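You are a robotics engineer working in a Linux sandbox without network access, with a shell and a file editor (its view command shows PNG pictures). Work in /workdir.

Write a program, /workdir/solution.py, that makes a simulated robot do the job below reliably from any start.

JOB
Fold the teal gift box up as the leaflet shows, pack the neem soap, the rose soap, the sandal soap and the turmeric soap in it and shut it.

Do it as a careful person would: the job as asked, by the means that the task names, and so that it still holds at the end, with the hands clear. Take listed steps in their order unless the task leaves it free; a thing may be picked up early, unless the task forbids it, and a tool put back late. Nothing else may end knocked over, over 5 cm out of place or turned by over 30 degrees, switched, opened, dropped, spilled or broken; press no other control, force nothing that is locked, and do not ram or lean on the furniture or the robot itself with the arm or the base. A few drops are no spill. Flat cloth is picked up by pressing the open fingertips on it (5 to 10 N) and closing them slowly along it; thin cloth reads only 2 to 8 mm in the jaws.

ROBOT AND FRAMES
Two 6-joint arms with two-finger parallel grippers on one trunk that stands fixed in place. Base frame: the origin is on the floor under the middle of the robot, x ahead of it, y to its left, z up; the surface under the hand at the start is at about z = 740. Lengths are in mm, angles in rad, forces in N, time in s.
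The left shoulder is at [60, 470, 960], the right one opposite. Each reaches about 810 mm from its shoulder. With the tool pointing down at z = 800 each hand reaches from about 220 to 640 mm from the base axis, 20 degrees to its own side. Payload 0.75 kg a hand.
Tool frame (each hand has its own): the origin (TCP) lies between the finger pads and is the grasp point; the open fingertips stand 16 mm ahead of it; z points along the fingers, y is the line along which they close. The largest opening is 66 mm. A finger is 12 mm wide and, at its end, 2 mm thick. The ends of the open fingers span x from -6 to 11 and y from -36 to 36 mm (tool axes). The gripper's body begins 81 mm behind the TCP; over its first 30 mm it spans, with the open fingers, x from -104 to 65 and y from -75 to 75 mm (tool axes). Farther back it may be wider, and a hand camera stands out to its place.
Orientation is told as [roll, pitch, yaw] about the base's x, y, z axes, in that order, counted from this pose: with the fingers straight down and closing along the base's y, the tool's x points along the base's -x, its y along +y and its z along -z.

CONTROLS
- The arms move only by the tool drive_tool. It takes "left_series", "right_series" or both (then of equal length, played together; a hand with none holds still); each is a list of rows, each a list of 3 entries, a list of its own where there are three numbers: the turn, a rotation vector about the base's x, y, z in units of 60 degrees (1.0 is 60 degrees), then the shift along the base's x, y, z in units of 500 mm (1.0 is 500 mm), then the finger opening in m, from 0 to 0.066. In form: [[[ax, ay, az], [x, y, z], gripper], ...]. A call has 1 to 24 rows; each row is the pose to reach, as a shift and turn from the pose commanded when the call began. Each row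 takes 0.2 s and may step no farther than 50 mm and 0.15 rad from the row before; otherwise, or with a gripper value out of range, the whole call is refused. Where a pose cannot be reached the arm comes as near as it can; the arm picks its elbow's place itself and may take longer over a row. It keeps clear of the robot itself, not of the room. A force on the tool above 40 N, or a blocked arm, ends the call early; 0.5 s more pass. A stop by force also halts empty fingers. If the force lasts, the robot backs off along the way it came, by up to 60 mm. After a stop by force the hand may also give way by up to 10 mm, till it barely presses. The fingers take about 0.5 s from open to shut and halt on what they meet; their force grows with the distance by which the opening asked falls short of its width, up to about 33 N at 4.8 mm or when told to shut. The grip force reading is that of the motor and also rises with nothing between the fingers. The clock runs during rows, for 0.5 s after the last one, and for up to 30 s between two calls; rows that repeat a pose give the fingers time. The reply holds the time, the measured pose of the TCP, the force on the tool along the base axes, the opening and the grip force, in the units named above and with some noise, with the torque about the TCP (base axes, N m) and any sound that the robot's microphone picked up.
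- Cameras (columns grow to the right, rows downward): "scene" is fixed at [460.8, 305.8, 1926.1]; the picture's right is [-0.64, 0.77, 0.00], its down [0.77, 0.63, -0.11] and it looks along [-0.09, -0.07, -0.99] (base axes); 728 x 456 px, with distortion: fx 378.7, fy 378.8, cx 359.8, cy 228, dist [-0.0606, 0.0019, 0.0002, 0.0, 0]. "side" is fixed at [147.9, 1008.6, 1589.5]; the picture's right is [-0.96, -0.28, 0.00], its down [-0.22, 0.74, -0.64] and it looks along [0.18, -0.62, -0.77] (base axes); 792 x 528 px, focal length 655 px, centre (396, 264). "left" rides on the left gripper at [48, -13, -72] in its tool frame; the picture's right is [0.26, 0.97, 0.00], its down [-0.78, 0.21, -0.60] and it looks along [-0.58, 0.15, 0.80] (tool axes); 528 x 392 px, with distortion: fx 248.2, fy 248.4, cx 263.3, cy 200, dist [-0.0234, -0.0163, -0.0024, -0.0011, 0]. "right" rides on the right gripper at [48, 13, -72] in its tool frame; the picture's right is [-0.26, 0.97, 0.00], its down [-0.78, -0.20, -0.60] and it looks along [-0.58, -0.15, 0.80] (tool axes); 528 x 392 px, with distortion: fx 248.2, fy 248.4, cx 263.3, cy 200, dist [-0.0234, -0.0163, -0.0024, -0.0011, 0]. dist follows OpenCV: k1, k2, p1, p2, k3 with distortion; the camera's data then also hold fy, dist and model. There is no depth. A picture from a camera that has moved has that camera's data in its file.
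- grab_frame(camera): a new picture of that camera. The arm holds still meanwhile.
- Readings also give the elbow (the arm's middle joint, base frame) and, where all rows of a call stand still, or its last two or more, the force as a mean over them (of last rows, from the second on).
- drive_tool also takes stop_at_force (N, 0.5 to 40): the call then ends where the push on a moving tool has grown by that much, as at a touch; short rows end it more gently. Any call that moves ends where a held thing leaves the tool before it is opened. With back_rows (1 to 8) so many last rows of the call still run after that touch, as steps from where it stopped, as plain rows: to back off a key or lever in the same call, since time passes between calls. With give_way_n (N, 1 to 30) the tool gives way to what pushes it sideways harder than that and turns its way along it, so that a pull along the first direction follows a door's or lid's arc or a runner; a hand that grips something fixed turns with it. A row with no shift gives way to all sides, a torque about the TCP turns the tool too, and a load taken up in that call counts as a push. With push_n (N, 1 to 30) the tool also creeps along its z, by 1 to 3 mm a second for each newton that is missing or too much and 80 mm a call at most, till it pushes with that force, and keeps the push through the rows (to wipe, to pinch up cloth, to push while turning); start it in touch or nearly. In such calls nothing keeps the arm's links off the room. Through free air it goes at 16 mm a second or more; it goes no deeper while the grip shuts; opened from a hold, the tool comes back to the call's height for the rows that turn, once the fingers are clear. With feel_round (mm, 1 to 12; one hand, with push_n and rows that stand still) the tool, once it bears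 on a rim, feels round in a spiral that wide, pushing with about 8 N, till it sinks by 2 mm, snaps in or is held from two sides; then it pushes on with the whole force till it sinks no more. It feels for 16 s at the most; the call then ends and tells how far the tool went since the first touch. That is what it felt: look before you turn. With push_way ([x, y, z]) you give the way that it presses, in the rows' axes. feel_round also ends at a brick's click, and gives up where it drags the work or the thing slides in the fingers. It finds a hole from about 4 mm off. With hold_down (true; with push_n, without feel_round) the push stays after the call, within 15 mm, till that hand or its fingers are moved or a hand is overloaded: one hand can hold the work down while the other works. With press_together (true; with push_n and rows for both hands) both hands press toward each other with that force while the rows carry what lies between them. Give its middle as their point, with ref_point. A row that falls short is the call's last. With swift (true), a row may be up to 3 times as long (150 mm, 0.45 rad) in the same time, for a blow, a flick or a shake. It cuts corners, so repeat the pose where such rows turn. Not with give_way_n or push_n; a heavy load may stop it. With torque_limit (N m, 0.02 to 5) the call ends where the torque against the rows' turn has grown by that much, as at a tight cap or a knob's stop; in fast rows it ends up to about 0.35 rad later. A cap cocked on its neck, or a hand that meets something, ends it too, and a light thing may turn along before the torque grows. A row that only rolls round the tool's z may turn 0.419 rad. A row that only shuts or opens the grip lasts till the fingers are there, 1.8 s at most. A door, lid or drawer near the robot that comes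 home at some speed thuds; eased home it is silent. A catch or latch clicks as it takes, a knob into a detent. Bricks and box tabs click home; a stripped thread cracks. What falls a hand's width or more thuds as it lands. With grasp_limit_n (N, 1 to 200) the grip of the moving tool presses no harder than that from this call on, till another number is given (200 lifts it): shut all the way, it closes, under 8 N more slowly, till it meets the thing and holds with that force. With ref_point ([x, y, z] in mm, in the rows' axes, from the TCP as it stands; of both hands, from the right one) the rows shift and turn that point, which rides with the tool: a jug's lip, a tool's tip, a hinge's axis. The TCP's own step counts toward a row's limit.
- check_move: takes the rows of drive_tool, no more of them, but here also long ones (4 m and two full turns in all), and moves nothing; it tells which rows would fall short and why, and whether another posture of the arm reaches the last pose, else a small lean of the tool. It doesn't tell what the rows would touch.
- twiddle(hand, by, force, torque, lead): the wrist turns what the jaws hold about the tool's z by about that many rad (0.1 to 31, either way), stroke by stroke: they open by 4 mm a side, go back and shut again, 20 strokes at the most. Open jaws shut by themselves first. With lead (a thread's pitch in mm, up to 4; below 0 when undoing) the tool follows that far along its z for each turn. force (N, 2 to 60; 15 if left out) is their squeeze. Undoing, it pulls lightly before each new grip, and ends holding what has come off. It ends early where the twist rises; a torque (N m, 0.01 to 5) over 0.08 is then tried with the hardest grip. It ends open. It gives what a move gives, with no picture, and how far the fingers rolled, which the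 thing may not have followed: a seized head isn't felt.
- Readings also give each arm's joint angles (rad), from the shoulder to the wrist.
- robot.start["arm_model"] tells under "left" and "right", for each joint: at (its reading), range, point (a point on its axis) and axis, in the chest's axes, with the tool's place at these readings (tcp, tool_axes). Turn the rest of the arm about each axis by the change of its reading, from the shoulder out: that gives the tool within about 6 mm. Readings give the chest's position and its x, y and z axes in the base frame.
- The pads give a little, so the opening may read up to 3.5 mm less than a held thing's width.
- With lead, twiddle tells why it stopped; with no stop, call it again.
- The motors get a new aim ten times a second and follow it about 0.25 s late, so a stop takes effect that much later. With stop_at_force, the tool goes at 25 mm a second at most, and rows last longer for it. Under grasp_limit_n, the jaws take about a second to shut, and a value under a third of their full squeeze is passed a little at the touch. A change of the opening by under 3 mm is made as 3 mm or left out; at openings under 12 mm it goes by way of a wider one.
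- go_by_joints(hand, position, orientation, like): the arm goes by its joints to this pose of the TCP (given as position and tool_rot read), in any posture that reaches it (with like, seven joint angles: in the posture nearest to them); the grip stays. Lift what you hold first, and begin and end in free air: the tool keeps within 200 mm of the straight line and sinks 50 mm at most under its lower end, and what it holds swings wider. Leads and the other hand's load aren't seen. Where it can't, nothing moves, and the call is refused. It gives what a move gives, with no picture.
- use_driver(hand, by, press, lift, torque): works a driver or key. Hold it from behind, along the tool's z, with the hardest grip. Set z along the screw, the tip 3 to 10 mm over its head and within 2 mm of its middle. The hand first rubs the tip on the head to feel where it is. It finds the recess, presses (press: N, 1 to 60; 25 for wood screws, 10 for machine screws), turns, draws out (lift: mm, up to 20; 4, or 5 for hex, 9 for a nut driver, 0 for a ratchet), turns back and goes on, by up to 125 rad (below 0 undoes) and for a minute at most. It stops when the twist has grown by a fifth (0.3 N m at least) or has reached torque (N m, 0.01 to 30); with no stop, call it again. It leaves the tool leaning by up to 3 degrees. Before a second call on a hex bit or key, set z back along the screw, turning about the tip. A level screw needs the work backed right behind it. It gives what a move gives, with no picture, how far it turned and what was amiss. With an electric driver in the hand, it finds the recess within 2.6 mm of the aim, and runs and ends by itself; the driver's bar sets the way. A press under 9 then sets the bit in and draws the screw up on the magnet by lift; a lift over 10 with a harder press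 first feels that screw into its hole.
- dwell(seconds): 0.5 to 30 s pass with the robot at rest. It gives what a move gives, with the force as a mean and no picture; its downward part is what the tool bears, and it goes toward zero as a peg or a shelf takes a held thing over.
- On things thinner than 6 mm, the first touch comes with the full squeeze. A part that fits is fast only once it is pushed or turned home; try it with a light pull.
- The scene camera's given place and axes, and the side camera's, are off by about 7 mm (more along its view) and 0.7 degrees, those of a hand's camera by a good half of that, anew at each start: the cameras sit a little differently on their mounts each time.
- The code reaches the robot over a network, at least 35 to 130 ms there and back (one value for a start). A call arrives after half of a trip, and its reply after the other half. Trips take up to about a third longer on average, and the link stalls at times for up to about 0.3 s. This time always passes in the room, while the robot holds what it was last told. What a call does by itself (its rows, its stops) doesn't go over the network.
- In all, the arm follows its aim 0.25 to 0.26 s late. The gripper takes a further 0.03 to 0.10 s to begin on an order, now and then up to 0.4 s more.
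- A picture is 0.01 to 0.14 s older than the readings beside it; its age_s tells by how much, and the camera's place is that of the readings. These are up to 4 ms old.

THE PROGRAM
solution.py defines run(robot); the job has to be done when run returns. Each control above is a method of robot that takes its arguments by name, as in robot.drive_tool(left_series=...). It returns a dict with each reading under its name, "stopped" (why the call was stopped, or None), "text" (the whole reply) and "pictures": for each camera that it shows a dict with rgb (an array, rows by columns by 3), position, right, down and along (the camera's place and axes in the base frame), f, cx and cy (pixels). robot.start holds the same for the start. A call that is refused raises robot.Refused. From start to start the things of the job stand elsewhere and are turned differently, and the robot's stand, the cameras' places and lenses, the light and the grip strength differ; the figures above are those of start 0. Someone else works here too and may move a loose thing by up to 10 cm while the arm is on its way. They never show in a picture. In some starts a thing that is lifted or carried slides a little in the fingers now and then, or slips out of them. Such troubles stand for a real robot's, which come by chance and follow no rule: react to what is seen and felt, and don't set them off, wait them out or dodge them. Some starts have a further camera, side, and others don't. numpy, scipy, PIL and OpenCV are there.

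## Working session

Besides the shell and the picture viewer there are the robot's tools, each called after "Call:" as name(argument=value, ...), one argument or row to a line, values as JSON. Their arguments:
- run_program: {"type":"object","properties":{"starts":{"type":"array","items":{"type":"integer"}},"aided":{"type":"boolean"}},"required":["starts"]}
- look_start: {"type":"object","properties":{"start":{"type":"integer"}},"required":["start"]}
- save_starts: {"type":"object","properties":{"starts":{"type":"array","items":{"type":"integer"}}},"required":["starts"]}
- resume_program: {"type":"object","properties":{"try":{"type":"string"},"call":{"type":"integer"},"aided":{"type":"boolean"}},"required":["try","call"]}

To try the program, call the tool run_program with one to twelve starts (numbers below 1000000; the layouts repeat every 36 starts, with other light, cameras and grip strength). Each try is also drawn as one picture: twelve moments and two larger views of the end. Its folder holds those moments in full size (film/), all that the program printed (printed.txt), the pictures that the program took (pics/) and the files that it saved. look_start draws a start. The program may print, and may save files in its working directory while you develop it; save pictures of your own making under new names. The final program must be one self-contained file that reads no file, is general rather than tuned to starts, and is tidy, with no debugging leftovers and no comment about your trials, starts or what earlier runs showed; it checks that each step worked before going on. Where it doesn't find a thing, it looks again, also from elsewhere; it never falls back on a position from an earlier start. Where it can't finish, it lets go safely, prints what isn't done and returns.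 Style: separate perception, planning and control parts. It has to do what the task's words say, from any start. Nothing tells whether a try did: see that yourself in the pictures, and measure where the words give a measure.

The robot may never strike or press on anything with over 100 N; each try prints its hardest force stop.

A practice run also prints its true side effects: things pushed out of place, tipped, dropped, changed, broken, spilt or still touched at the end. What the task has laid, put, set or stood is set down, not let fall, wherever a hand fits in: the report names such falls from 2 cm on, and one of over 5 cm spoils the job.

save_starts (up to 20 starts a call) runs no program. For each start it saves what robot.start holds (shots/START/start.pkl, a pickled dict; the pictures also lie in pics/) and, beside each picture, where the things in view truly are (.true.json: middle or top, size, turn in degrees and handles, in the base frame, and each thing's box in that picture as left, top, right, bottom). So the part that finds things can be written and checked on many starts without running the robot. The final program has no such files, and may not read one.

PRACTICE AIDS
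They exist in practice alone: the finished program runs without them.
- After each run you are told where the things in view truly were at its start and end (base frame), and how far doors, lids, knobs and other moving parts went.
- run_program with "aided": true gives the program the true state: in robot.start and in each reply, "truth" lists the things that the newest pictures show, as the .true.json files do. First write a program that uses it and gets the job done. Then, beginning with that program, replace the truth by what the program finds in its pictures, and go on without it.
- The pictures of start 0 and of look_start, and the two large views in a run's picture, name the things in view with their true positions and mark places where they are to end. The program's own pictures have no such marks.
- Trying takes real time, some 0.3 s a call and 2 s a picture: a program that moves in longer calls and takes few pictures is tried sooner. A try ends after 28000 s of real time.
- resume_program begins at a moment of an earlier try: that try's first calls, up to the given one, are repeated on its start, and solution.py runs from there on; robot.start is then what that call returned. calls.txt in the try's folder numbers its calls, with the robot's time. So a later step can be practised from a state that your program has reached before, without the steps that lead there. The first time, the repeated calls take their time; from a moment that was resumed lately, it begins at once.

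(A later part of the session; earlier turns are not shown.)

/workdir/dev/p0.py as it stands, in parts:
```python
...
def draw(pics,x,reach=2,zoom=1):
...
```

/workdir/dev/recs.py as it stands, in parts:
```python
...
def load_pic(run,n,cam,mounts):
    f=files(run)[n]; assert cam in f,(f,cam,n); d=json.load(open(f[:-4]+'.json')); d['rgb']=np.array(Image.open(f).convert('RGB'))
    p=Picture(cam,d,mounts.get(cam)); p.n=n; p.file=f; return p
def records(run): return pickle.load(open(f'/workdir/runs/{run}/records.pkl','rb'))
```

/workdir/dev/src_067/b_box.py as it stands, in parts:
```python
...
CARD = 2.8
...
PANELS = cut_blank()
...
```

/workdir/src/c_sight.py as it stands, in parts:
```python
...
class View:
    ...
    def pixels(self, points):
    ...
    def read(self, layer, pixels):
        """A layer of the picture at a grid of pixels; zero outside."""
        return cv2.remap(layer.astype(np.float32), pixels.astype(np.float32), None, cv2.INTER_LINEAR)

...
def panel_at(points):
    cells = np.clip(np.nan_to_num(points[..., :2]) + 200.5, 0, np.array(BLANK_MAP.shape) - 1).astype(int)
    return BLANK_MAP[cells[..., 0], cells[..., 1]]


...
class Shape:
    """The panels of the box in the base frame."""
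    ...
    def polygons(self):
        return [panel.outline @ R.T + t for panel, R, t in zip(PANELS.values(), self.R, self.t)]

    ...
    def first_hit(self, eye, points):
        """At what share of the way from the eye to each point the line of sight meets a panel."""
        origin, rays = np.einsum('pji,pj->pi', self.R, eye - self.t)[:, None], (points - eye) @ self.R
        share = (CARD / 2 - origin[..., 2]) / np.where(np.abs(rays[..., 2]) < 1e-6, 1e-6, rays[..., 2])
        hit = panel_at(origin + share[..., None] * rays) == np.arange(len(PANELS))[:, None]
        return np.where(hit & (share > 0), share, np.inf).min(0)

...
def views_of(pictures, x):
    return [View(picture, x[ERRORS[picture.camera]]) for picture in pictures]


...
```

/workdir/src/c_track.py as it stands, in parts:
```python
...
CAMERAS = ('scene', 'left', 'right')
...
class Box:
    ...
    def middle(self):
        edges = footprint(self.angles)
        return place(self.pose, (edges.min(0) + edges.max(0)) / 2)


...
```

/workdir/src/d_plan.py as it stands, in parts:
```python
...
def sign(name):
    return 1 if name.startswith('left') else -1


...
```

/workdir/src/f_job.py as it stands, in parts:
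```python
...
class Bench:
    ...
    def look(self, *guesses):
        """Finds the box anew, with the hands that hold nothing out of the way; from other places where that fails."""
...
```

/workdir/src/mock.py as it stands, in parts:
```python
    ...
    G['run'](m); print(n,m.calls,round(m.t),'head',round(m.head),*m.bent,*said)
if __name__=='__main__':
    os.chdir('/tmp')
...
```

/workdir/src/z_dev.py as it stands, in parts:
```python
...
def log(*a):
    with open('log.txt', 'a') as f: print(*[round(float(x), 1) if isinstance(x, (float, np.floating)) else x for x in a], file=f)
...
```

```bash
cd /workdir/src; cat f_job.py
```

```text
# ======================================================================================
# The job
# ======================================================================================

EARS = {'right': ('right front ear', 'left front ear'), 'left': ('right back ear', 'left back ear')}
OTHER = {'left': 'right', 'right': 'left'}
# Poses of the box that suit the stages of the work.
FOR_BLANK, FOR_RIGHT_SIDE, FOR_FRONT, FOR_SOAPS = vec(345, 40, 0), vec(355, -25, 25), vec(345, -30, 95), vec(335, -10, 85)
FOR_RIGHT_WING, FOR_LEFT_WING, FOR_LID = vec(340, -10, 112), vec(345, -5, 72), vec(330, 30, 90)
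LOCKED = {'front wall': 90, 'wall top': 90, 'inner wall': 89}
SHUT = {'back wall': 88, 'lid': 92, 'flap': 90, 'left wing': 90, 'right wing': 90}


class Bench:
    """What all steps of the job share: looking, keeping the arms out of each other's way, and moving things about."""

    def __init__(self, robot):
        self.link, self.eyes = Link(robot), Eyes(robot)
        self.arms, self.box = self.link.arms, self.eyes.box
        self.watching = {}   # the arms that are out of the way, and the point that each one looks at
        self.pictures = self.planner = self.tray = None

    # ---- The arms

    def take(self, side, alone=True):
        """The arm for a move; the other one gets out of its way."""
        if alone and OTHER[side] not in self.watching:
            self.park(OTHER[side])
        self.watching.pop(side, None)
        return self.arms[side]

    def park(self, *sides):
        target = self.box.middle()
        for side in sides:
            if side not in self.watching or np.linalg.norm(self.watching[side] - target) > 70:
                self.arms[side].get_to(watching_way(*PARKING[side], target), 170)
                self.watching[side] = target

    def attempt(self, move, *arguments):
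        """Makes a move; where that is broken off, the hands let go and draw back."""
        try:
            move(*arguments)
            return True
        except Blocked:
            self.free_hands()
            return False

    def free_hands(self):
        for side in sorted(self.arms.keys() - self.watching.keys(), key=lambda side: self.arms[side].state.push.any()):
            arm = self.arms[side]
            for distance in (60, 30, 10):
                with suppress(Blocked):
                    arm.relax()
                    arm.let_go(min(WIDEST, arm.width() + 14), distance)
                    break

    def placed(self, ways):
        return [way.placed(self.box.pose) for way in ways]

    def hover(self, arm, way, height):
        """Brings a hand over a way, and sees that the box is still where it was."""
        arm.travel(way.placed(self.box.pose), height)
        if not self.eyes.box_is_in_place(self.eyes.shoot('scene', arm.side)):
            raise Blocked('the box has been moved')

    def grip(self, arm, way, force, gap=30):
        self.hover(arm, way.opened(gap).backed(APPROACH), 70)
        arm.reach(way.opened(gap).placed(self.box.pose))
        arm.pinch(force)

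    def hold(self, option):
        arm = self.take(option.side, alone=False)
        self.hover(arm, option.ways[0], 80)
        arm.press_flat(option.ways[0].placed(self.box.pose))
        return arm

    # ---- Looking

    def look(self, *guesses):
        """Finds the box anew, with the hands that hold nothing out of the way; from other places where that fails."""
        self.park(*[side for side, arm in self.arms.items() if not arm.state.push.any()])
        self.pictures = self.eyes.shoot(*CAMERAS)
        for x, y, height in LOOKOUTS:
            if self.eyes.locate(self.pictures, guesses or [{}]):
                return
            self.free_hands()
            self.pictures = self.pictures_from({side: [watching_way(x, sign(side) * y, height, self.box.middle())]
                                                for side in self.arms})
        raise Unfinished('the box is not to be seen')

    def pictures_from(self, views):
        """Pictures of each hand from its ways, and then of all cameras with the arms out of the way."""
        pictures = []
        for side, ways in views.items():
            for way in ways:
                self.take(side).get_to(way, way.p[2] - TABLE - TIP[2])
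                self.link.wait(0.5)
                pictures += self.eyes.shoot(side)
        self.park(*self.arms)
        self.link.wait(0.5)
        return pictures + self.eyes.shoot(*CAMERAS)

    def calibrate(self, views):
        for attempt in range(3):
            self.pictures = self.pictures_from(views)
            if self.eyes.calibrate(self.pictures[-len(CAMERAS):], search=attempt or not views) and self.eyes.calibrate(self.pictures):
                for side, arm in self.arms.items():
                    arm.flaws = self.eyes.flaws(side)
                return
        raise Unfinished('the flat blank is not to be seen')

    def look_for_tray(self):
        for x, y, height in LOOKOUTS:
            self.tray, clearness = find_tray(self.eyes.views(self.pictures))
            if clearness > 0.2:
                return
            self.pictures = self.pictures_from({'right': [watching_way(x, -y, height, vec(500, -300))]})
        raise Unfinished('the tray is not to be seen')

    # ---- Moving the box and the tray

    def ready(self, steps, usual, angles=(), also_clear_of=()):
        """An option for each of the steps; the box is moved first where that is needed."""
        trays = [self.tray, *also_clear_of]
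        for ease, room in ((0.09, 4), (0.06, 0), (0.04, 0), (0.04, 0), (0.02, -5)):
            shape = {**self.box.angles, **dict(angles)}
            chosen = [self.planner.choose(options, self.box.pose, ease) for options in steps]
            if None not in chosen and self.planner.clearance(self.box.pose, shape, trays)[0] > room:
                return chosen
            if max(self.box.angles['left side'], self.box.angles['right side']) > 55:
                self.attempt(self.carry, self.planner.box_place(steps, shape, trays, usual))
            else:
                self.attempt(self.slide, self.planner.box_place(steps, shape, trays, self.box.pose, turnable=False))
            self.look()
        raise Unfinished('the box cannot be brought within reach')

    def slide(self, goal):
        """Drags the flat blank under a pressing finger."""
        options = [Option(side, [holding_way(u, v, 0, flip)._replace(push=-7 * UP)], None)
                   for side in SHOULDER for flip in FLIPS for u, v in ((40, 0), (40, 50), (40, -50))]
        option = max(options, key=lambda option: min(0.15, self.planner.comfort(option, [self.box.pose, goal]).min()))
        self.take(option.side)
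        arm = self.hold(option)
        arm.follow([option.ways[0].placed(goal)], step=12)
        self.box.pose = goal
        arm.lift()

    def carry(self, goal):
        """Moves the box over the table by one of its sides."""
        option, path = self.planner.carrying(self.box, goal, [self.tray])
        arm = self.take(option.side)
        self.grip(arm, option.ways[0], 25)
        arm.follow([option.ways[0].placed(pose) for pose in path], step=15, spin=0.07)
        self.box.pose = path[-1]
        arm.let_go()

    def move_tray(self, goal, sideways_first=False):
        for _ in range(4):
            if np.linalg.norm((goal - self.tray)[:2]) < 18:
                return
            self.attempt(self.slide_tray, [vec(self.tray[0], *goal[1:])] * sideways_first + [goal])
            self.look()
            self.look_for_tray()
        raise Unfinished('the tray cannot be moved')

    def slide_tray(self, stops):
        """Drags the tray under a finger that presses on its floor, between the soaps."""
        soaps = [find_soap(self.eyes.views(self.pictures), name, TRAY_FLOOR) for name in SOAP_HUES]
        offset = free_spot(self.tray, [pose for pose, shares in soaps if shares.max() > 0.35])
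        yaw = np.degrees(np.arctan2(*(self.tray[:2] - SHOULDER['right'][:2])[::-1]))
        ways = [tray_way(pose + offset, yaw) for a, b in zip([self.tray, *stops], stops) for pose in np.linspace(a, b, 6)]
        arm = self.take('right')
        arm.travel(ways[0], 70)
        arm.press_flat(ways[0])
        arm.follow(ways[1:], step=12)
        arm.lift()


class Job(Bench):
    """The steps of the job."""

    def __init__(self, robot):
        super().__init__(robot)
        self.home = None
        self.steps = [('clearing the work place', self.get_ready), ('folding the sides up', self.fold_sides),
                      ('folding the ears in', self.fold_ears), ('locking the front wall', self.fold_front),
                      ('folding the wings and the flap', self.fold_lid_edges), ('packing the soaps', self.pack_soaps),
                      ('shutting the lid', self.shut_lid), ('putting the tray back', self.tidy_up)]

    # ---- Getting ready

    def get_ready(self):
        self.calibrate({})
        self.calibrate({'right': [watching_way(x, y, height, self.box.middle())
                                  for x, y, height in ((400, -220, 200), (480, -110, 150), (290, -60, 150))]})
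        self.planner = Planner(Room(self.eyes.views(self.pictures)[-len(CAMERAS)]))
        self.look_for_tray()
        self.home = self.tray.copy()
        flat, usual = self.box.angles, vec(*FOR_BLANK[:2], self.box.pose[2])
        sides_up = {**flat, 'left side': 90, 'right side': 90}
        boxes = [(usual, flat), (FOR_RIGHT_SIDE, flat)] + [(pose, sides_up) for pose in np.linspace(FOR_RIGHT_SIDE, FOR_FRONT, 6)]
        self.move_tray(self.planner.tray_place(self.tray, boxes, 35, 690), sideways_first=True)
        goal = self.planner.box_place([lever_options('left side', 'left')], flat, [self.tray], usual, turnable=False)
        for _ in range(3):
            if np.linalg.norm((goal - self.box.pose)[:2]) > 30:
                self.attempt(self.slide, vec(*goal[:2], self.box.pose[2]))
                self.look()
        self.calibrate({side: calibrating_ways(side) for side in self.arms})

    # ---- Panels that lie flat

    def angle(self, name):
        return self.box.angles[name] + (self.box.angles['wall top'] if name == 'inner wall' else 0)

    def fold(self, name, side, usual, least, beyond=160):
        """Creases a panel beyond upright, till it stands at the least angle by itself."""
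        crease = 'wall top' if name == 'inner wall' else name
        for _ in range(12):
            if self.angle(name) >= least:
                return
            lever = self.ready([lever_options(name, side)], usual, {name: 90})[0].choice
            arm, angle = self.take(side), self.angle(name)
            if angle < 11:
                self.attempt(self.prise, arm, lever, angle)
            else:
                self.attempt(self.bend, arm, lever, angle, beyond)
            as_before = {other: self.box.angles[other] for other in CREASES if crease in (other, PANELS[other].parent)}
            self.look({**as_before, crease: 24 if angle < 11 else 0.55 * min(beyond, 110 + angle)}, as_before)
        raise Unfinished(f'the {name} does not stay up')

    def land(self, arm, way):
        self.hover(arm, way, 65)
        arm.press_flat(way.placed(self.box.pose))

    def leave(self, arm, lever, behind, tilt):
        """Frees the panel while the heel still holds the card, and draws back."""
        arm.state = arm.state._replace(gap=arm.width())
        arm.follow(self.placed([lever.way(behind, tilt, WIDEST)]), jaw=8)
        arm.follow(self.placed([lever.way(behind, tilt, WIDEST, 3), lever.way(behind, tilt, WIDEST, 25),
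                                lever.way(behind, 15, WIDEST, 60)]), step=20)

    def prise(self, arm, lever, angle):
        behind, tilt = lever.close, -3 if angle < 4 else 0
        gap = lever.depth + behind + 4
        self.land(arm, lever.way(behind, tilt, gap))
        arm.follow(self.placed([lever.way(behind, tilt, gap - 4.5).opened(20)]), grasp_limit_n=11)
        self.link.wait(0.5)
        if arm.width() < lever.depth + behind - 11:   # the toe has slipped over the edge
            return self.leave(arm, lever, behind, 0)
        arm.follow(self.placed(lever.prising(behind, tilt, arm.width())))
        self.link.wait(4)
        self.leave(arm, lever, behind, 47)

    def bend(self, arm, lever, angle, goal):
        behind = min(0.78 * lever.depth, WIDEST - 5 - lever.depth * cos(angle))
        self.land(arm, lever.way(behind, 0, WIDEST - 1))
        for ways in lever.bending(behind, angle, goal):
            arm.follow(self.placed(ways), jaw=4, grasp_limit_n=16)
            if arm.width() > arm.state.gap + 4:   # the panel's edge has jammed on the toe
                break
        self.link.wait(4)
        self.leave(arm, lever, behind, lever.TILT)

    def fold_sides(self):
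        self.fold('left side', 'left', self.box.pose, 81)
        self.fold('right side', 'right', FOR_RIGHT_SIDE, 81)

    def fold_lid_edges(self):
        self.fold('right wing', 'left', FOR_RIGHT_WING, 84, 157)
        self.fold('left wing', 'left', FOR_LEFT_WING, 40, 88)
        self.fold('flap', 'left', FOR_LEFT_WING, 40, 88)

    # ---- The ears

    def fold_ears(self):
        holds = {'right': holding_options('left', 185, 20), 'left': holding_options('right', -145, -25)}
        for _ in range(7):
            todo = {side: [name for name in names if self.box.angles[name] < 74] for side, names in EARS.items()}
            steps = {side: [holds[side]] + [ear_options(name, self.box.angles, side) for name in names]
                     for side, names in todo.items() if names}
            if not steps:
                return
            side = next(iter(steps))
            hold, *options = self.ready(sum(steps.values(), []), FOR_FRONT)
            if not self.attempt(self.turn_ears, hold, dict(zip(todo[side], options))):
                self.look(*[{name: angle} for name in todo[side] for angle in (self.box.angles[name], 86)])
        raise Unfinished('the ears do not stay in')

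    def turn_ears(self, hold, options):
        self.take(hold.side)
        holder = self.hold(hold)
        for name, option in options.items():
            arm, start = self.take(option.side, alone=False), max(-12, self.box.angles[name])
            there, back = (ear_ways(name, self.box.angles, option.choice, np.linspace(a, b, int(abs(b - a) / 8) + 2))
                           for a, b in ((start, 152), (152, 92)))
            self.grip(arm, there[0], 25, 38)
            arm.follow(self.placed(there[1:]), spin=0.145)
            self.link.wait(3)
            arm.follow(self.placed(back[1:]), spin=0.145)
            arm.let_go()
            self.look({name: 86}, {name: start})
        holder.lift()

    # ---- The front wall

    def front_is_locked(self):
        return self.box.angles['front wall'] > 80 and self.angle('inner wall') > 160

    def fold_front(self):
        self.fold('inner wall', 'right', FOR_FRONT, 52, 115)
        for _ in range(5):
            hold, raising, rolling, seating = self.ready([
                holding_options('left', 48, 45),
                [Option('right', with_approach(wall_raising_ways(self.box.angles, flip)[0][::4]), flip) for flip in FLIPS],
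                [Option('right', Roller(flip).keys(), Roller(flip)) for flip in FLIPS],
                [Option('right', [seating_way(flip)], None) for flip in FLIPS]], FOR_FRONT)
            self.attempt(self.roll_front, hold, raising.choice, rolling.choice)
            self.look({'front wall': 86, 'wall top': 72, 'inner wall': 105}, {'front wall': 50, 'wall top': 60, 'inner wall': 40},
                      {name: self.box.angles[name] for name in LOCKED})
            for _ in range(3):
                if self.box.angles['front wall'] < 72:
                    break
                clicks = self.link.clicks
                self.attempt(self.lock_front, rolling.choice, seating.ways[0])
                self.look(LOCKED, {'front wall': 50, 'wall top': 60, 'inner wall': 40})
                if self.front_is_locked() and self.link.clicks > clicks:
                    return
        raise Unfinished('the inner wall does not lock')

    def roll_front(self, hold, flip, roller):
        """Stands the front wall up and rolls the inner wall over it, till its tabs stand on the base."""
        self.take(hold.side)
        holder = self.hold(hold)
        if self.box.angles['front wall'] < 14:
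            self.raise_wall(self.take('right', alone=False), flip)
        arm, wall = self.take('right', alone=False), self.box.angles['front wall']
        self.hover(arm, roller.behind_wall(wall), 100)
        arm.reach(roller.behind_wall(wall).placed(self.box.pose))
        arm.follow(self.placed(roller.standing(wall)), step=10)
        arm.follow(self.placed(roller.tucking()), jaw=3, step=4, spin=0.06, grasp_limit_n=200)
        arm.follow(self.placed([roller.astride(24, 3, -10)._replace(push=-6 * UP)]), step=3)
        arm.relax()
        arm.follow([arm.aim().shifted(turn(UP, self.box.pose[2]) @ X * -4).opened(0)] * 3)
        arm.relax()
        arm.let_go(30, 80)
        self.park('right')
        holder.lift()

    def raise_wall(self, arm, flip):
        up, back = wall_raising_ways(self.box.angles, flip)
        self.grip(arm, up[0], 20)
        arm.follow(self.placed(up[1:]))
        self.link.wait(2)
        arm.follow(self.placed(back))
        arm.let_go()
        self.look({'front wall': 21}, {'front wall': 0})

    def lock_front(self, roller, seating):
        """Squeezes both walls together, slides the fingers down them till the tabs click in, and presses them home."""
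        arm, astride = self.take('right'), roller.way(-10, 12, 0, 26)
        self.hover(arm, astride, 75)
        arm.reach(astride.placed(self.box.pose))
        arm.pinch(200)
        arm.relax()
        down = arm.aim()._replace(gap=0, push=-15 * UP)
        arm.follow([down])
        arm.follow([down] * 3, grasp_limit_n=8)
        arm.relax()
        arm.let_go(26, 70)
        arm.travel(seating.placed(self.box.pose), 70)
        arm.press(seating.placed(self.box.pose))
        arm.lift(40)

    # ---- The soaps

    def pack_soaps(self):
        places = [[Option('right', [soap_way(vec(u, v + off, CARD), 90, flip, 44)], flip) for flip in FLIPS]
                  for u, v, off in SOAP_PLACES]
        self.look_for_tray()
        goal = self.planner.tray_place(self.tray, [(FOR_SOAPS, self.box.angles)], 25, 490)
        self.ready(places, FOR_SOAPS, also_clear_of=[goal])
        self.move_tray(goal)
        for name, options, (_, _, off) in zip(SOAP_HUES, places, SOAP_PLACES):
            for _ in range(4):
                self.attempt(self.pack_soap, name, self.look_for_soap(name), self.ready([options], FOR_SOAPS)[0].ways[0], off)
                self.look()
                if is_packed(self.look_for_soap(name), self.box.pose):
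                    break
            else:
                raise Unfinished(f'the {name} is not in the box')

    def look_for_soap(self, name):
        for x, y, height in LOOKOUTS:
            pose, shares = find_soap(self.eyes.views(self.pictures), name, TRAY_FLOOR)
            if shares.max() > 0.4:
                return pose
            self.pictures = self.pictures_from({'right': [watching_way(x, -y, height, target) for target in (self.tray, self.box.pose)]})
        raise Unfinished(f'the {name} is not to be seen')

    def pack_soap(self, name, soap, down, off):
        arm, along = self.take('right'), off * np.sign(down.R[1, 0])
        arm.travel(picking_way(soap, along), 110)
        pictures = self.eyes.shoot('scene', 'right')
        closer, shares = find_soap(self.eyes.views(pictures), name, TRAY_FLOOR)
        if shares.max() < 0.4 or np.linalg.norm((closer - soap)[:2]) > 15:
            raise Blocked('the soap has been moved')
        arm.reach(picking_way(closer, along).shifted(UP * 35), tries=1)
        arm.reach(picking_way(closer, along))
        arm.pinch(14)
        down = down.placed(self.box.pose).opened(0)
        for move in (lambda: arm.travel(down, 78), lambda: arm.reach(down.shifted(UP * 25)), lambda: arm.follow([down], step=10)):
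            if arm.width() < 15:
                raise Blocked('the soap is not in the fingers')
            move()
        arm.follow([down.opened(45)] * 2 + [down.opened(45).backed(60)])

    # ---- The lid

    def lid_is_shut(self):
        return self.box.angles['back wall'] + self.box.angles['lid'] > 174

    def shut_lid(self):
        for _ in range(4):
            front, raising, _ = self.ready([
                [Option('right', [front_holding_way()] + flap_reaching_ways() + flap_tucking_ways()[::5], None)],
                [Option('left', with_approach(lid_raising_ways(self.box.angles, flip)[0][::5]), flip) for flip in FLIPS],
                [Option('left', lid_lowering_ways(30, 1)[::3] + backing_ways(), None)]], FOR_LID)
            self.attempt(self.close_lid, front.ways[0], raising.choice)
            self.look(SHUT, {**SHUT, 'lid': 69, 'flap': 55}, {'back wall': 50, 'lid': 50, 'flap': 55, 'left wing': 55})
            if self.lid_is_shut():
                return
        raise Unfinished('the lid does not stay shut')

    def close_lid(self, front, flip):
        right = self.take('right')
        self.hover(right, front, 80)
        right.press(front.placed(self.box.pose))
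        if self.box.angles['back wall'] < 20:
            self.raise_lid(self.take('left', alone=False), flip)
        left = self.take('left', alone=False)
        ways = self.placed(lid_lowering_ways(self.box.angles['back wall'], self.box.angles['lid']))
        left.travel(ways[0], 190)
        left.reach(ways[0])
        left.follow(ways[1:], step=12)
        self.tuck_flap(left, right)

    def raise_lid(self, arm, flip):
        up, back = lid_raising_ways(self.box.angles, flip)
        self.grip(arm, up[0], 20)
        arm.follow(self.placed(up[1:]), step=20)
        self.link.wait(3)
        arm.follow(self.placed(back), step=20)
        arm.let_go(40)
        self.look({'back wall': 28, 'lid': 1, 'flap': self.box.angles['flap']}, {'back wall': 0})

    def tuck_flap(self, left, right):
        """The right hand takes the springy lid over from the left one, which then backs the box."""
        right.follow(self.placed(flap_reaching_ways()))
        self.box.pose[:2] = place(self.box.pose, -6 * X)[:2]   # the backing fingers push the box a little
        left.follow(self.placed(backing_ways()[:-1]))
        left.follow(self.placed(backing_ways()[-1:]), step=4)
        right.follow(self.placed(flap_tucking_ways()), step=8)
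        self.link.wait(5)
        right.lift(100)
        left.follow([left.aim().backed(100)])

    # ---- Tidying up

    def tidy_up(self):
        self.look_for_tray()
        for _ in range(3):
            poses = np.c_[place(self.box.pose, np.arange(0, 260, 10)[:, None] * X)[:, :2], np.full(26, self.box.pose[2])]
            clear = self.planner.clearance(poses, self.box.angles, np.linspace(self.tray, self.home, 5))
            if clear[0] > 8:
                break
            self.attempt(self.push_box, poses[np.argmax(np.minimum(clear, 20))])
            self.look()
        self.move_tray(self.home)
        if not self.lid_is_shut():
            raise Unfinished('the lid has come open')

    def push_box(self, goal):
        options = [Option('right', [box_pushing_way(flip)], None) for flip in FLIPS]
        way = max(options, key=lambda option: self.planner.comfort(option, [self.box.pose, goal]).min()).ways[0]
        arm = self.take('right')
        self.hover(arm, way.shifted(X * -15), 70)
        arm.reach(way.shifted(X * -15).placed(self.box.pose))
        arm.follow([way.placed(goal)], step=10)
        self.box.pose = goal
        arm.follow([arm.aim().backed(APPROACH)])
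```

```bash
cd /workdir/runs; ls -d 072*; for s in 6 19; do echo "=== $s"; cut -c1-190 072_start$s/log.txt | tail -75; done
```

```text
072_start10
072_start19
072_start3
072_start33
072_start6
=== 6
   hover 187 right [-1.2 -0.2 -0. ] 22/0 
   touch right -0.2 err [-1.3, 0.4, 0.5]
  !! 193 ['r'] stopped in row 6 (right hand): the force on the tool passed its limit  [] [0 2 3]
   blocked in bend stopped in row 6 (right hand): the force on the to
  free_hands
199 t362 look [342  17  22] e [0.8 1.  0. ] 400/1  rs=80(82) rfe=-6(-7) rbe=-4(-8) 1.0s
  carry [360. -40.  30.]
   hover 202 right [ 0.2  1.1 -0.2] 34/3 
   pinch 2.0 30.5
211 t383 look [362 -39  29] e [ 0.7  0.4 -0.3] 407/2  0.3s
  bend right [ -35. -102.] -1
   hover 214 right [ 0.6  0.8 -0.1] 47/4 
   touch right -0.4 err [1.5, 0.5, 0.5]
   widths 66.0 15.6
228 t416 look [359 -34  28] e [ 0.7  0.6 -0.2] 429/8  rs=88(90) rfe=-26(-26) rbe=-24(-26) 0.7s
== folding the ears in
  carry [350.   0.  90.]
   hover 231 left [-0.2 -0.2  0. ] 10/7 
   pinch 2.0 29.6
241 t440 look [350  -1  89] e [-1.1  1.4  0.1] 331/6  0.2s
  turn_ears
   hover 244 left [ 0.9 -0.2  0.2] 44/2 
   touch left -1.3 err [0.1, 0.5, 0.5]
   hover 249 right [ 0.  -0.8  0. ] 49/7 
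   pinch 2.0 30.2
260 t474 look [350  -3  89] e [-0.1 -0.6 -0.1] 220/3  rfe=87(84) 0.9s
   hover 264 right [ 0.6 -0.4  0.1] 19/9 
   pinch 2.0 29.9
276 t509 look [350  -3  89] e [-0.5 -0.7  0.1] 237/4  lfe=32 0.8s
  turn_ears
   hover 280 left [0.6 1.7 0.3] 41/0 
   touch left -1.3 err [1.3, 0.5, 0.5]
   hover 287 right [1.  0.2 0.1] 19/1 
   pinch 1.0 0.1
299 t549 look [350  -1  90] e [-1.1  0.1  0.3] 177/0  ls=92(82) lfe=85 0.6s
  turn_ears
   hover 304 right [-0.4  0.2  0.6] 42/4 
   touch right -0.7 err [-0.1, 0.6, 0.5]
   hover 310 left [1.1 0.4 1.1] 12/1 
   pinch 2.0 29.7
321 t594 look [348   1  92] e [0.1 1.2 0.1] 198/20  ls=92(82) lfe=85(95) rbe=90(84) 1.0s
   hover 325 left [-0.8 -0.2 -0.3] 23/6 
  !! 327 ['l'] stopped in row 1 (left hand): the force on the tool passed its limit a [] [-1  1  0]
   blocked in turn_ears stopped in row 1 (left hand): the force on the too
  free_hands
336 t623 look [347 -15  92] e [-1.1  0.6 -0.1] 304/5  lfe=85(94) lbe=-40 rbe=90 1.6s
  carry [360. -30.  90.]
   hover 340 right [ 0.7 -0.5  0.3] 10/6 
   pinch 2.0 29.6
350 t654 look [359 -29  89] e [-0.7  0.8 -0.1] 302/9  lfe=85(94) 0.3s
  turn_ears
   hover 353 right [ 0.9 -1.6  0.1] 38/1 
   touch right -0.4 err [0.6, 0.0, 0.5]
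   hover 360 left [1.3 0.2 0.1] 15/9 
   pinch 2.0 30.0
371 t695 look [360 -28  89] e [-0.9  0.9  0.1] 233/13  lfe=85(94) lbe=-1(87) rbe=90(84) 0.8s
  turn_ears
   hover 375 right [ 0.  -1.7 -0. ] 30/2 
   touch right -0.1 err [-1.0, -0.1, 0.5]
   hover 382 left [ 0.5 -0.1 -0. ] 20/0 
   pinch 0.7 0.0
392 t732 look [360 -28  89] e [-1.1  1.4  0. ] 245/16  ls=92(78) lfe=85(94) lbe=-1(93) rbe=90(84) 0.6s
  turn_ears
   hover 396 right [ 0.1  0.1 -0.3] 31/21 
   touch right -0.3 err [-1.4, -0.2, 0.5]
   hover 403 left [ 0.1 -1.1 -0.2] 23/1 
   pinch 1.0 0.0
414 t770 look [359 -29  89] e [-0.9  1.  -0.2] 243/14  ls=92(76) lfe=85(94) lbe=-1(93) rbe=90(84) 0.7s
  turn_ears
   hover 418 right [-0.2 -0.  -0.2] 29/16 
   touch right -0.4 err [0.6, 2.0, 0.5]
   hover 425 left [ 0.5 -1.1 -0.1] 21/0 
   pinch 0.0 0.0
436 t808 look [359 -30  89] e [-1.3  1.3 -0.3] 236/13  ls=92(77) lfe=85(94) lbe=-1(93) rbe=90(84) 0.6s
UNFINISHED the ears do not stay in
=== 19
202 t362 look [368 -20  20] e [ 0.2  2.5 -0.1] 333/1  rs=34(35) rfe=4(0) rbe=1(0) 1.0s
  carry [370. -50.  25.]
   hover 205 left [ 0.4 -0.7 -0.2] 15/1 
   pinch 1.8 33.2
214 t385 look [370 -47  24] e [0.4 2.5 0.1] 328/1  0.3s
  bend right [ -35. -102.] 1
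   hover 218 right [2.5 1.1 0.3] 23/1 
   touch right 0.9 err [-0.6, -0.2, 0.5]
   widths 65.5 12.5
231 t418 look [370 -41  24] e [ 0.1  2.4 -0.3] 358/0  rs=78(79) rfe=2(-0) rbe=1(-0) 0.8s
  bend right [ -35. -102.] 1
   hover 234 right [2.6 1.  0.2] 20/2 
   touch right 0.5 err [0.4, -0.0, 0.5]
  !! 240 ['r'] stopped in row 6 (right hand): the force on the tool passed its limit  [] [ 5 13  0]
   blocked in bend stopped in row 6 (right hand): the force on the to
  free_hands
246 t445 look [364  -3  17] e [-0.   2.2 -0.1] 355/2  rs=83(83) rfe=-7(-8) rbe=-8(-8) 0.8s
== folding the ears in
  carry [350.   0.  90.]
   hover 249 left [ 3.7  0.9 -0.6] 16/6 
   pinch 1.8 33.2
260 t471 look [347   2  89] e [-0.6  3.   0.3] 331/6  0.3s
  turn_ears
   hover 263 left [ 0.2 -0.7 -0.1] 41/5 
   touch left 0.1 err [-0.2, -0.3, 0.5]
   hover 269 right [ 0.4  0.8 -0.1] 38/6 
   pinch 1.8 32.9
  !! 273 ['r'] stopped in row 24 (right hand): the force on the tool passed its limit [] [18 18  2]
   blocked in turn_ears stopped in row 24 (right hand): the force on the t
  free_hands
282 t513 look [348   9  90] e [-1.   3.1  0.3] 330/72  lfe=-2(-2) rfe=9(80) 1.7s
  carry [350.   0.  90.]
   hover 285 left [ 0.3 -0.8  0.3] 11/8 MOVED [ 1.  -3.1 -0.3]
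   blocked in carry the box has been moved
  free_hands
290 t528 look [348   9  90] e [-0.6  3.2  0.3] 321/65  rfe=9(80) 0.4s
  carry [350.   0.  90.]
   hover 293 left [ 0.2 -1.1  0.2] 10/8 
   pinch 1.8 32.9
302 t548 look [348   0  89] e [-0.7  2.5 -0.1] 333/66  rfe=9(80) 0.3s
  turn_ears
   hover 305 left [-0.1 -0.8 -0.3] 28/28 MOVED [ 0.7 -2.5  0.1]
   blocked in turn_ears the box has been moved
  free_hands
310 t561 look [348   0  89] e [-0.3  2.4 -0.1] 320/48  lfe=-2(-2) rfe=86(80) 1.4s
  carry [430.  50. 110.]
   hover 313 right [ 0.4 -0.4  0.2] 28/2 
   pinch 1.8 32.9
322 t583 look [429  51 109] e [-1.3  2.7 -0.1] 322/43  0.4s
  turn_ears
   hover 325 left [-0.4 -0.8 -0.2] 29/26 MOVED [ 1.3 -2.7  0.1]
   blocked in turn_ears the box has been moved
  free_hands
330 t596 look [430  51 109] e [-0.9  2.9  0. ] 328/46  lfe=-3(-2) 0.6s
  turn_ears
   hover 333 left [-0.7 -1.1 -0.3] 23/26 MOVED [ 0.9 -2.9 -0. ]
   blocked in turn_ears the box has been moved
  free_hands
338 t610 look [429  51 109] e [-1.1  2.8 -0. ] 335/42  lfe=-3(-2) 0.6s
  turn_ears
   hover 341 left [-0.4 -1.  -0.3] 24/25 MOVED [ 1.1 -2.8  0. ]
   blocked in turn_ears the box has been moved
  free_hands
346 t623 look [429  51 109] e [-1.1  2.8 -0. ] 314/51  lfe=-3(-2) 0.6s
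  turn_ears
   hover 349 left [-0.2 -1.  -0.2] 23/25 MOVED [ 1.1 -2.8  0. ]
   blocked in turn_ears the box has been moved
  free_hands
354 t637 look [429  51 109] e [-1.2  2.8 -0. ] 329/43  lfe=-3(-2) 0.7s
  turn_ears
   hover 357 left [-0.3 -1.2 -0.2] 26/26 MOVED [ 1.2 -2.8  0. ]
   blocked in turn_ears the box has been moved
  free_hands
362 t651 look [429  51 109] e [-1.2  2.9 -0.1] 322/44  lfe=-3(-2) 0.6s
UNFINISHED the ears do not stay in
```

```bash
cd /workdir/runs; for s in 33 ; do echo "=== $s"; cut -c1-170 072_start$s/log.txt | grep -v -e hover -e touch | tail -70; done; cat ../dev/recs.py; cat ../dev/p0.py
```

```text
=== 33
  tray [ 688. -204.   92.] [8. 4. 1.]
  slide [320.  70.   4.]
54 t120 look [335  89   5] e [-1.6  0.2  0.5] 281/1  0.4s
98 t190 cal [339  88   5] e [ 2.3 -0.4  0.3] 405/0  1.1s
98 t190 cal [341  89   5] e [4.6 0.2 0.2] 1062/43  4.3s
   errors [  3.  -1.   3.  -1.   2.  -2.   3.   4.   1.  -4.  -5.  -4.  21.  -4.  -2. -50.  -1.  20.   1.   2.  -0.  -3.   1.   1.  -2.  11.  -3.   0.  -0. -10.   1.  -5.
== folding the sides up
  prise left [-35. 102.] 1
   widths 55.7 65.9
   widths 21.3 65.9
115 t224 look [345  79   5] e [ 0.7 -0.3 -0.4] 404/2  ls=15(16) lfe=1(-0) lbe=1(-0) 0.9s
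  bend left [-35. 102.] 1
   widths 50.4 65.9
130 t248 look [345  77   5] e [ 0.3 -0.3 -0.3] 362/5  ls=40(41) lfe=2(-0) lbe=2(-0) 0.8s
  bend left [-35. 102.] 1
   widths 13.6 65.9
146 t278 look [347  69   6] e [ 0.6 -0.2  0. ] 364/3  ls=83(81) lfe=3(-1) lbe=1(-1) 0.8s
  carry [370. -50.  30.]
   pinch 1.9 21.6
159 t300 look [368 -52  29] e [-0.8  0.7  0. ] 387/0  0.4s
  prise right [ -35. -102.] -1
   widths 65.9 53.6
   widths 65.9 21.1
176 t328 look [364 -45  30] e [-0.   0.4 -0.1] 360/1  rs=13(13) rfe=-0(-0) rbe=0(0) 1.1s
  bend right [ -35. -102.] -1
   widths 65.9 53.3
190 t352 look [365 -42  29] e [-0.6  0.8 -0.2] 337/3  rs=35(33) rfe=-1(-0) rbe=-1(0) 0.9s
  bend right [ -35. -102.] -1
   widths 65.9 13.0
206 t381 look [364 -38  29] e [-1.1  0.9 -0.4] 372/1  rs=79(80) rfe=0(-0) rbe=2(-0) 0.9s
  bend right [ -35. -102.] -1
   widths 65.9 14.9
222 t411 look [363 -33  29] e [-0.4  0.  -0. ] 371/1  rs=89(90) rfe=-26(-28) rbe=-30(-28) 1.0s
== folding the ears in
  carry [360. -20.  95.]
   pinch 1.9 22.1
236 t436 look [356 -21  94] e [-2.2 -0.7 -0.2] 259/14  0.3s
  turn_ears
   pinch 1.9 21.9
256 t471 look [357 -23  93] e [-1.3 -1.4  0.1] 194/5  rfe=33(85) 0.7s
   pinch 1.9 22.2
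272 t505 look [357 -22  93] e [-1.3 -0.6  0.1] 188/1  lfe=89 rfe=33(85) 0.8s
  carry [360. -10.  95.]
   pinch 1.9 22.7
285 t528 look [358 -12  94] e [-1.4  0.6 -0.1] 270/2  rfe=33(85) 0.4s
  turn_ears
   pinch 0.0 15.4
305 t560 look [359 -14  93] e [-0.9 -1.5 -0.3] 173/19  rs=89(79) rfe=32(93) 0.6s
  turn_ears
   pinch 0.0 17.3
326 t593 look [359 -14  93] e [-0.  -1.4 -0.3] 167/18  rs=88(79) rfe=37(96) 0.6s
  turn_ears
   pinch 0.0 17.3
347 t624 look [360 -14  94] e [-0.6 -0.9 -0.2] 152/3  rs=88(79) rfe=88(97) 0.7s
  turn_ears
   blocked in turn_ears the box has been moved
  free_hands
365 t658 look [358 -25  93] e [-1.3  0.5  0.1] 221/1  lbe=-0 rs=88(79) rfe=88(97) rbe=-31 1.5s
  carry [390.  60.  85.]
   pinch 1.9 21.9
378 t680 look [388  60  84] e [-1.3  1.  -0.1] 281/2  rfe=88(97) 0.3s
  turn_ears
   blocked in turn_ears the box has been moved
  free_hands
386 t691 look [388  60  84] e [-1.2  1.  -0.1] 286/1  lbe=2(-1) rfe=88(97) rbe=-30 1.3s
  turn_ears
   blocked in turn_ears the box has been moved
  free_hands
394 t704 look [388  59  84] e [-0.8  0.5  0. ] 250/2  lbe=2(-1) rfe=88(97) rbe=-27 1.3s
UNFINISHED the ears do not stay in
exec(open('/workdir/dev/p0.py').read())
from PIL import Image
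import functools,os
@functools.lru_cache(None)
def files(run):
    grabs=[int(l.split()[0]) for l in open(f'/workdir/runs/{run}/calls.txt') if 'grab_frame' in l]
    fs=sorted([f for f in glob.glob(f'/workdir/runs/{run}/pics/*.png') if '/000_' not in f],key=lambda f:int(os.path.basename(f).split('_')[0]))
    return dict(zip(grabs[::-1],fs[::-1])) if len(fs)<len(grabs) and not os.environ.get('FRONT') else dict(zip(grabs,fs))
def load_pic(run,n,cam,mounts):
    f=files(run)[n]; assert cam in f,(f,cam,n); d=json.load(open(f[:-4]+'.json')); d['rgb']=np.array(Image.open(f).convert('RGB'))
    p=Picture(cam,d,mounts.get(cam)); p.n=n; p.file=f; return p
def records(run): return pickle.load(open(f'/workdir/runs/{run}/records.pkl','rb'))
import sys,time,pickle,json,glob; sys.path.insert(0,'/workdir'); sys.path.insert(0,'/workdir/dev')
exec(''.join(open('/workdir/src/'+f).read() for f in('a_geometry.py','b_box.py','c_sight.py','c_things.py','c_track.py')))
np.set_printoptions(linewidth=220,suppress=True,precision=1)
def mount_of(start,h):
    c=Picture(h,start['pictures'][h]); R=Rotation.from_euler('xyz',start[h+'_tool_rot']).as_matrix()@FINGERS_DOWN
    return R.T@(c.p-start[h+'_position']),R.T@c.R
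def draw(pics,x,reach=2,zoom=1):
    out=[]
    for v in views_of(pics,x):
        im=cv2.resize(v.picture.rgb[...,::-1].astype(np.uint8),None,fx=zoom,fy=zoom,interpolation=cv2.INTER_CUBIC); sh=Shape(x)
        for P in sh.polygons(): cv2.polylines(im,[np.int32(((v.pixels(along_outline(P,10))+.5)*zoom-.5)*8)],True,(0,255,255),1,cv2.LINE_AA,3)
        for t in sh.match(v,reach).target: cv2.circle(im,tuple(np.int32((t+.5)*zoom)),1,(0,0,255),-1)
        out.append(im)
    return out
```

```bash
cd /workdir; cat > dev/show_look.py <<'E'
import sys
exec(open('/workdir/dev/recs.py').read())
run,call=sys.argv[1],int(sys.argv[2]); mounts,recs=records(run)
r=min([r for r in recs],key=lambda r:abs(r['pics'][-1][0]-call))
pics=[load_pic(run,n,c,mounts) for n,c in r['pics'][-3:]]
print(r['pics'],r['guesses'])
x=r['after'].copy()
rows=[]
for xx in (x,np.r_[x[:3],np.where(np.isnan(r['true'][3:]),x[3:17],r['true'][3:]),x[17:]]):
    ims=draw(pics,xx,zoom=2); out=[]
    for im,v in zip(ims,views_of(pics,xx)):
        P=v.pixels(np.concatenate(Shape(xx).polygons()))*2; c=(P.min(0)+P.max(0))/2
        c=np.clip(c,(300,250),(im.shape[1]-300,im.shape[0]-250)).astype(int); out.append(im[c[1]-250:c[1]+250,c[0]-300:c[0]+300])
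    rows.append(np.hstack(out))
cv2.imwrite('/tmp/look.png',np.vstack(rows))
E
python3 dev/show_look.py 072_start33 256
```

```text
[(254, 'scene'), (255, 'left'), (256, 'right')] ({'right front ear': 86}, {'right front ear': -12})
```

View /tmp/look.png

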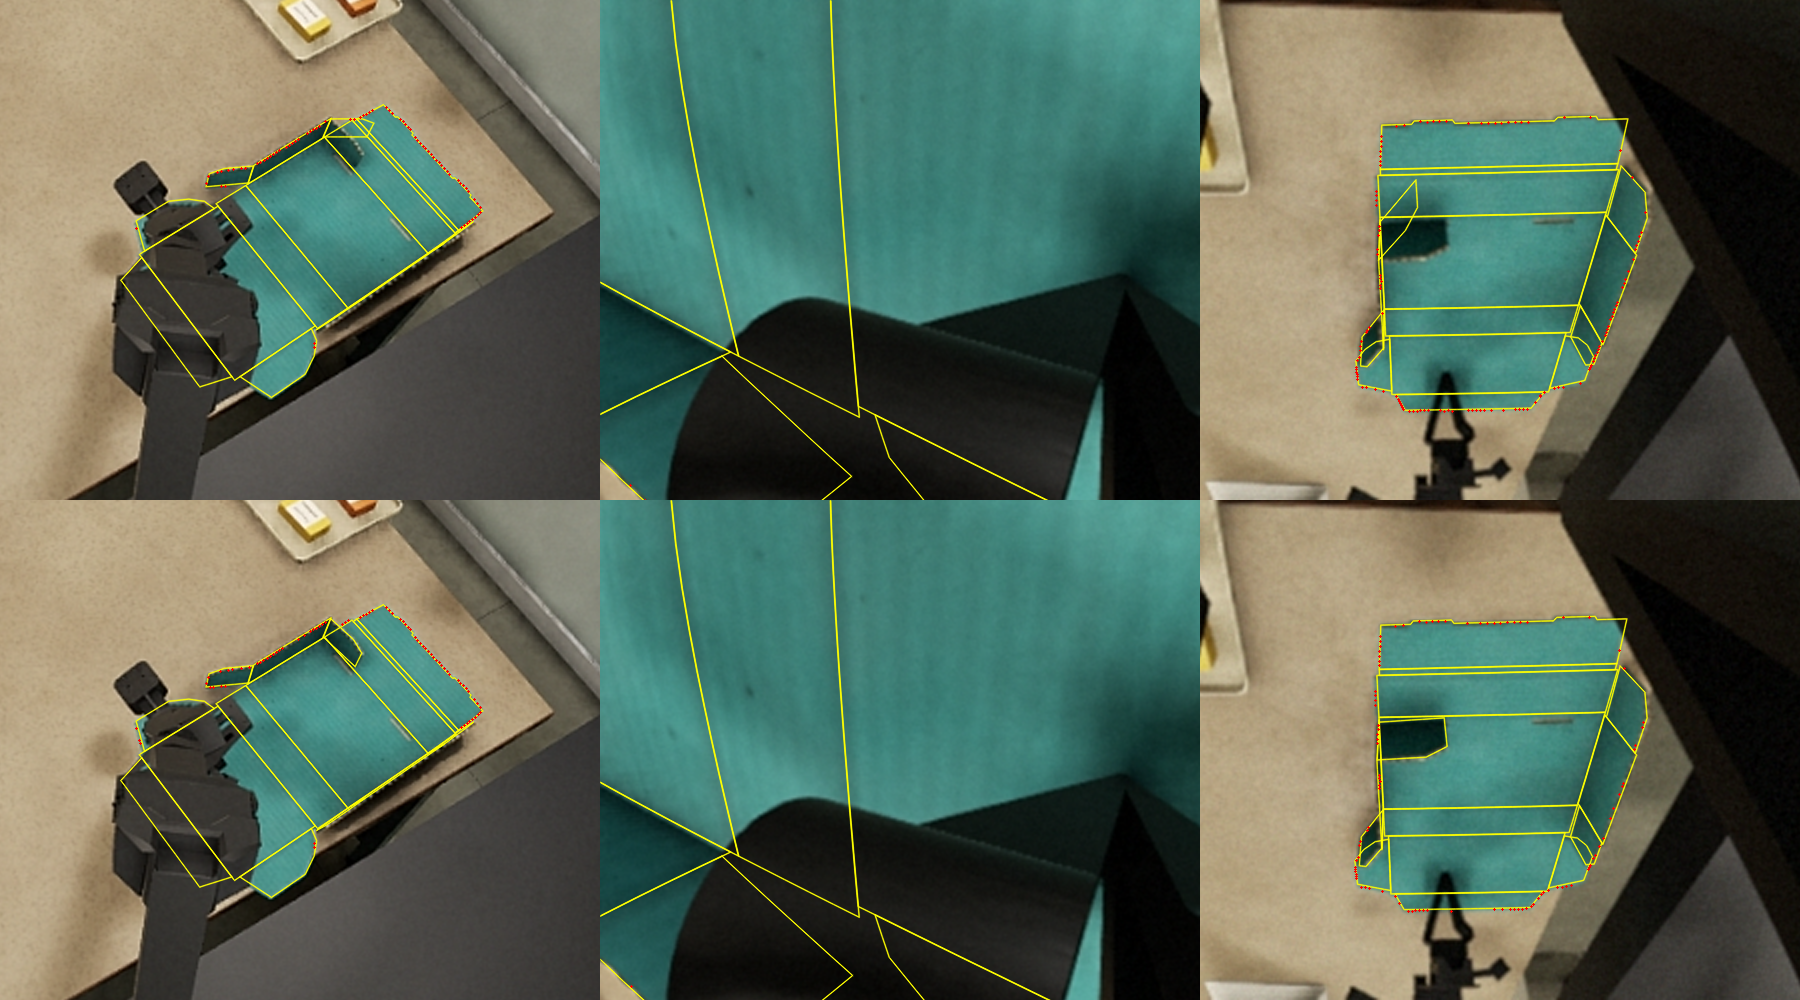

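```bash
cd /workdir; cat > dev/shade_stats.py <<'E'
exec(open('/workdir/dev/recs.py').read())
def rays_of(view, step):
    pic=view.picture; h,w=pic.light.shape
    px=np.stack(np.meshgrid(np.arange(1,w,step),np.arange(1,h,step)),-1).reshape(-1,2)
    K=np.array([[pic.focal[0],0,pic.middle[0]],[0,pic.focal[1],pic.middle[1]],[0,0,1]])
    n=cv2.undistortPoints(px[:,None].astype(float),K,np.array(pic.distortion,float))[:,0]
    return px,np.c_[n,np.ones(len(n))]@view.R.T
def hits(shape,eye,rays):
    origin,r=np.einsum('pji,pj->pi',shape.R,eye-shape.t)[:,None],rays@shape.R
    share=(CARD/2-origin[...,2])/np.where(np.abs(r[...,2])<1e-6,1e-6,r[...,2])
    hit=panel_at(origin+share[...,None]*r)==np.arange(len(PANELS))[:,None]
    d=np.where(hit&(share>0),share,np.inf); return np.where(np.isinf(d.min(0)),-1,d.argmin(0)),np.sign(origin[:,0,2]-CARD/2)
if __name__=='__main__':
  rows=[]
  for run in sorted(glob.glob('/workdir/runs/072_*')):
    run=os.path.basename(run); mounts,recs=records(run)
    for r in recs:
        if r['kind']!='look' or not r['ok'] or np.isnan(r['true'][0]): continue
        x=r['after'].copy(); x[3:17]=np.where(np.isnan(r['true'][3:]),x[3:17],r['true'][3:])
        pics=[load_pic(run,n,c,mounts) for n,c in r['pics'][-3:]]; sh=Shape(x)
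        for v in views_of(pics,x):
            px,rays=rays_of(v,2); t=v.picture.is_teal[px[:,1],px[:,0]]; L=v.picture.light[px[:,1],px[:,0]]
            lab,face=hits(sh,v.p,rays); ref=np.percentile(L[t],80) if t.sum()>100 else None
            if ref is None: continue
            for i,name in enumerate(PANELS):
                m=lab==i
                if (m&t).sum()>25:
                    n=sh.R[i][:,2]*face[i]; rows.append((int(run.split('start')[1]),CAMERAS.index(v.picture.camera),i,face[i],*n,np.median(L[m&t])/ref,np.std(np.log(L[m&t])),(m&t).sum()/m.sum(),ref))
  rows=np.array(rows); np.save('/tmp/shade.npy',rows)
  np.set_printoptions(precision=2)
  for s in np.unique(rows[:,0]):
    print('start',s)
    for lo,hi in((.98,1.1),(.85,.98),(.6,.85),(.3,.6),(.1,.3),(-.1,.1),(-.3,-.1),(-1,-.3)):
        m=(rows[:,0]==s)&(rows[:,6]>lo)&(rows[:,6]<=hi)
        if m.sum()>2: print('  ',lo,hi,m.sum(),np.percentile(rows[m,7],[5,25,50,75,95]),'sd',np.median(rows[m,8]).round(2),'tealshare',np.percentile(rows[m,9],[10,50]))
E
time python3 dev/shade_stats.py
```

```text
start 3.0
   0.98 1.1 725 [0.75 0.92 0.96 0.99 1.04] sd 0.09 tealshare [0.84 0.96]
   0.85 0.98 29 [0.87 0.91 0.99 1.04 1.07] sd 0.07 tealshare [0.82 0.96]
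   0.6 0.85 11 [0.82 0.9  0.98 1.01 1.02] sd 0.08 tealshare [0.81 0.97]
   0.3 0.6 6 [0.49 0.5  0.58 0.8  0.87] sd 0.14 tealshare [0.9  0.96]
   0.1 0.3 33 [0.41 0.57 0.6  0.7  0.8 ] sd 0.12 tealshare [0.73 0.83]
   -0.1 0.1 152 [0.19 0.24 0.37 0.46 0.6 ] sd 0.23 tealshare [0.59 0.9 ]
   -0.3 -0.1 11 [0.13 0.14 0.28 0.28 0.35] sd 0.25 tealshare [0.6  0.74]
start 6.0
   0.98 1.1 600 [0.68 0.85 0.92 0.98 1.03] sd 0.09 tealshare [0.83 0.97]
   0.85 0.98 18 [0.8  0.85 0.93 0.99 1.02] sd 0.07 tealshare [0.89 0.95]
   0.1 0.3 46 [0.37 0.47 0.62 0.68 0.82] sd 0.17 tealshare [0.84 0.89]
   -0.1 0.1 151 [0.08 0.23 0.29 0.46 0.73] sd 0.22 tealshare [0.58 0.85]
   -0.3 -0.1 14 [0.04 0.14 0.15 0.16 0.25] sd 0.31 tealshare [0.34 0.68]
start 10.0
   0.98 1.1 266 [0.65 0.84 0.96 0.99 1.03] sd 0.06 tealshare [0.89 0.97]
   0.85 0.98 9 [0.86 0.87 0.89 0.95 0.96] sd 0.07 tealshare [0.87 0.95]
   0.6 0.85 9 [0.76 0.77 0.78 0.8  0.81] sd 0.05 tealshare [0.76 0.9 ]
   0.1 0.3 12 [0.4  0.41 0.43 0.44 0.46] sd 0.15 tealshare [0.83 0.92]
   -0.3 -0.1 6 [0.16 0.29 0.31 0.36 0.4 ] sd 0.28 tealshare [0.48 0.83]
start 19.0
   0.98 1.1 702 [0.71 0.9  0.97 0.99 1.02] sd 0.09 tealshare [0.86 0.98]
   0.85 0.98 18 [0.86 0.93 0.98 1.03 1.06] sd 0.07 tealshare [0.9  0.96]
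   0.6 0.85 26 [0.71 0.79 0.98 1.01 1.03] sd 0.07 tealshare [0.87 0.94]
   0.1 0.3 126 [0.4  0.44 0.5  0.59 0.67] sd 0.12 tealshare [0.77 0.9 ]
   -0.1 0.1 20 [0.23 0.25 0.4  0.54 0.55] sd 0.33 tealshare [0.92 0.97]
   -0.3 -0.1 29 [0.08 0.15 0.23 0.27 0.35] sd 0.42 tealshare [0.55 0.79]
start 33.0
   0.98 1.1 584 [0.79 0.91 0.97 0.99 1.02] sd 0.08 tealshare [0.75 0.95]
   0.85 0.98 17 [0.91 0.94 0.98 1.02 1.04] sd 0.06 tealshare [0.87 0.94]
   0.6 0.85 17 [0.78 0.8  0.92 0.97 1.  ] sd 0.05 tealshare [0.8  0.86]
   0.1 0.3 71 [0.44 0.5  0.54 0.56 0.62] sd 0.14 tealshare [0.72 0.87]
   -0.1 0.1 89 [0.19 0.28 0.37 0.42 0.53] sd 0.23 tealshare [0.7  0.86]
   -0.3 -0.1 26 [0.09 0.18 0.26 0.29 0.36] sd 0.32 tealshare [0.7  0.82]
real	0m53.781s
user	0m51.860s
sys	0m5.273s
```

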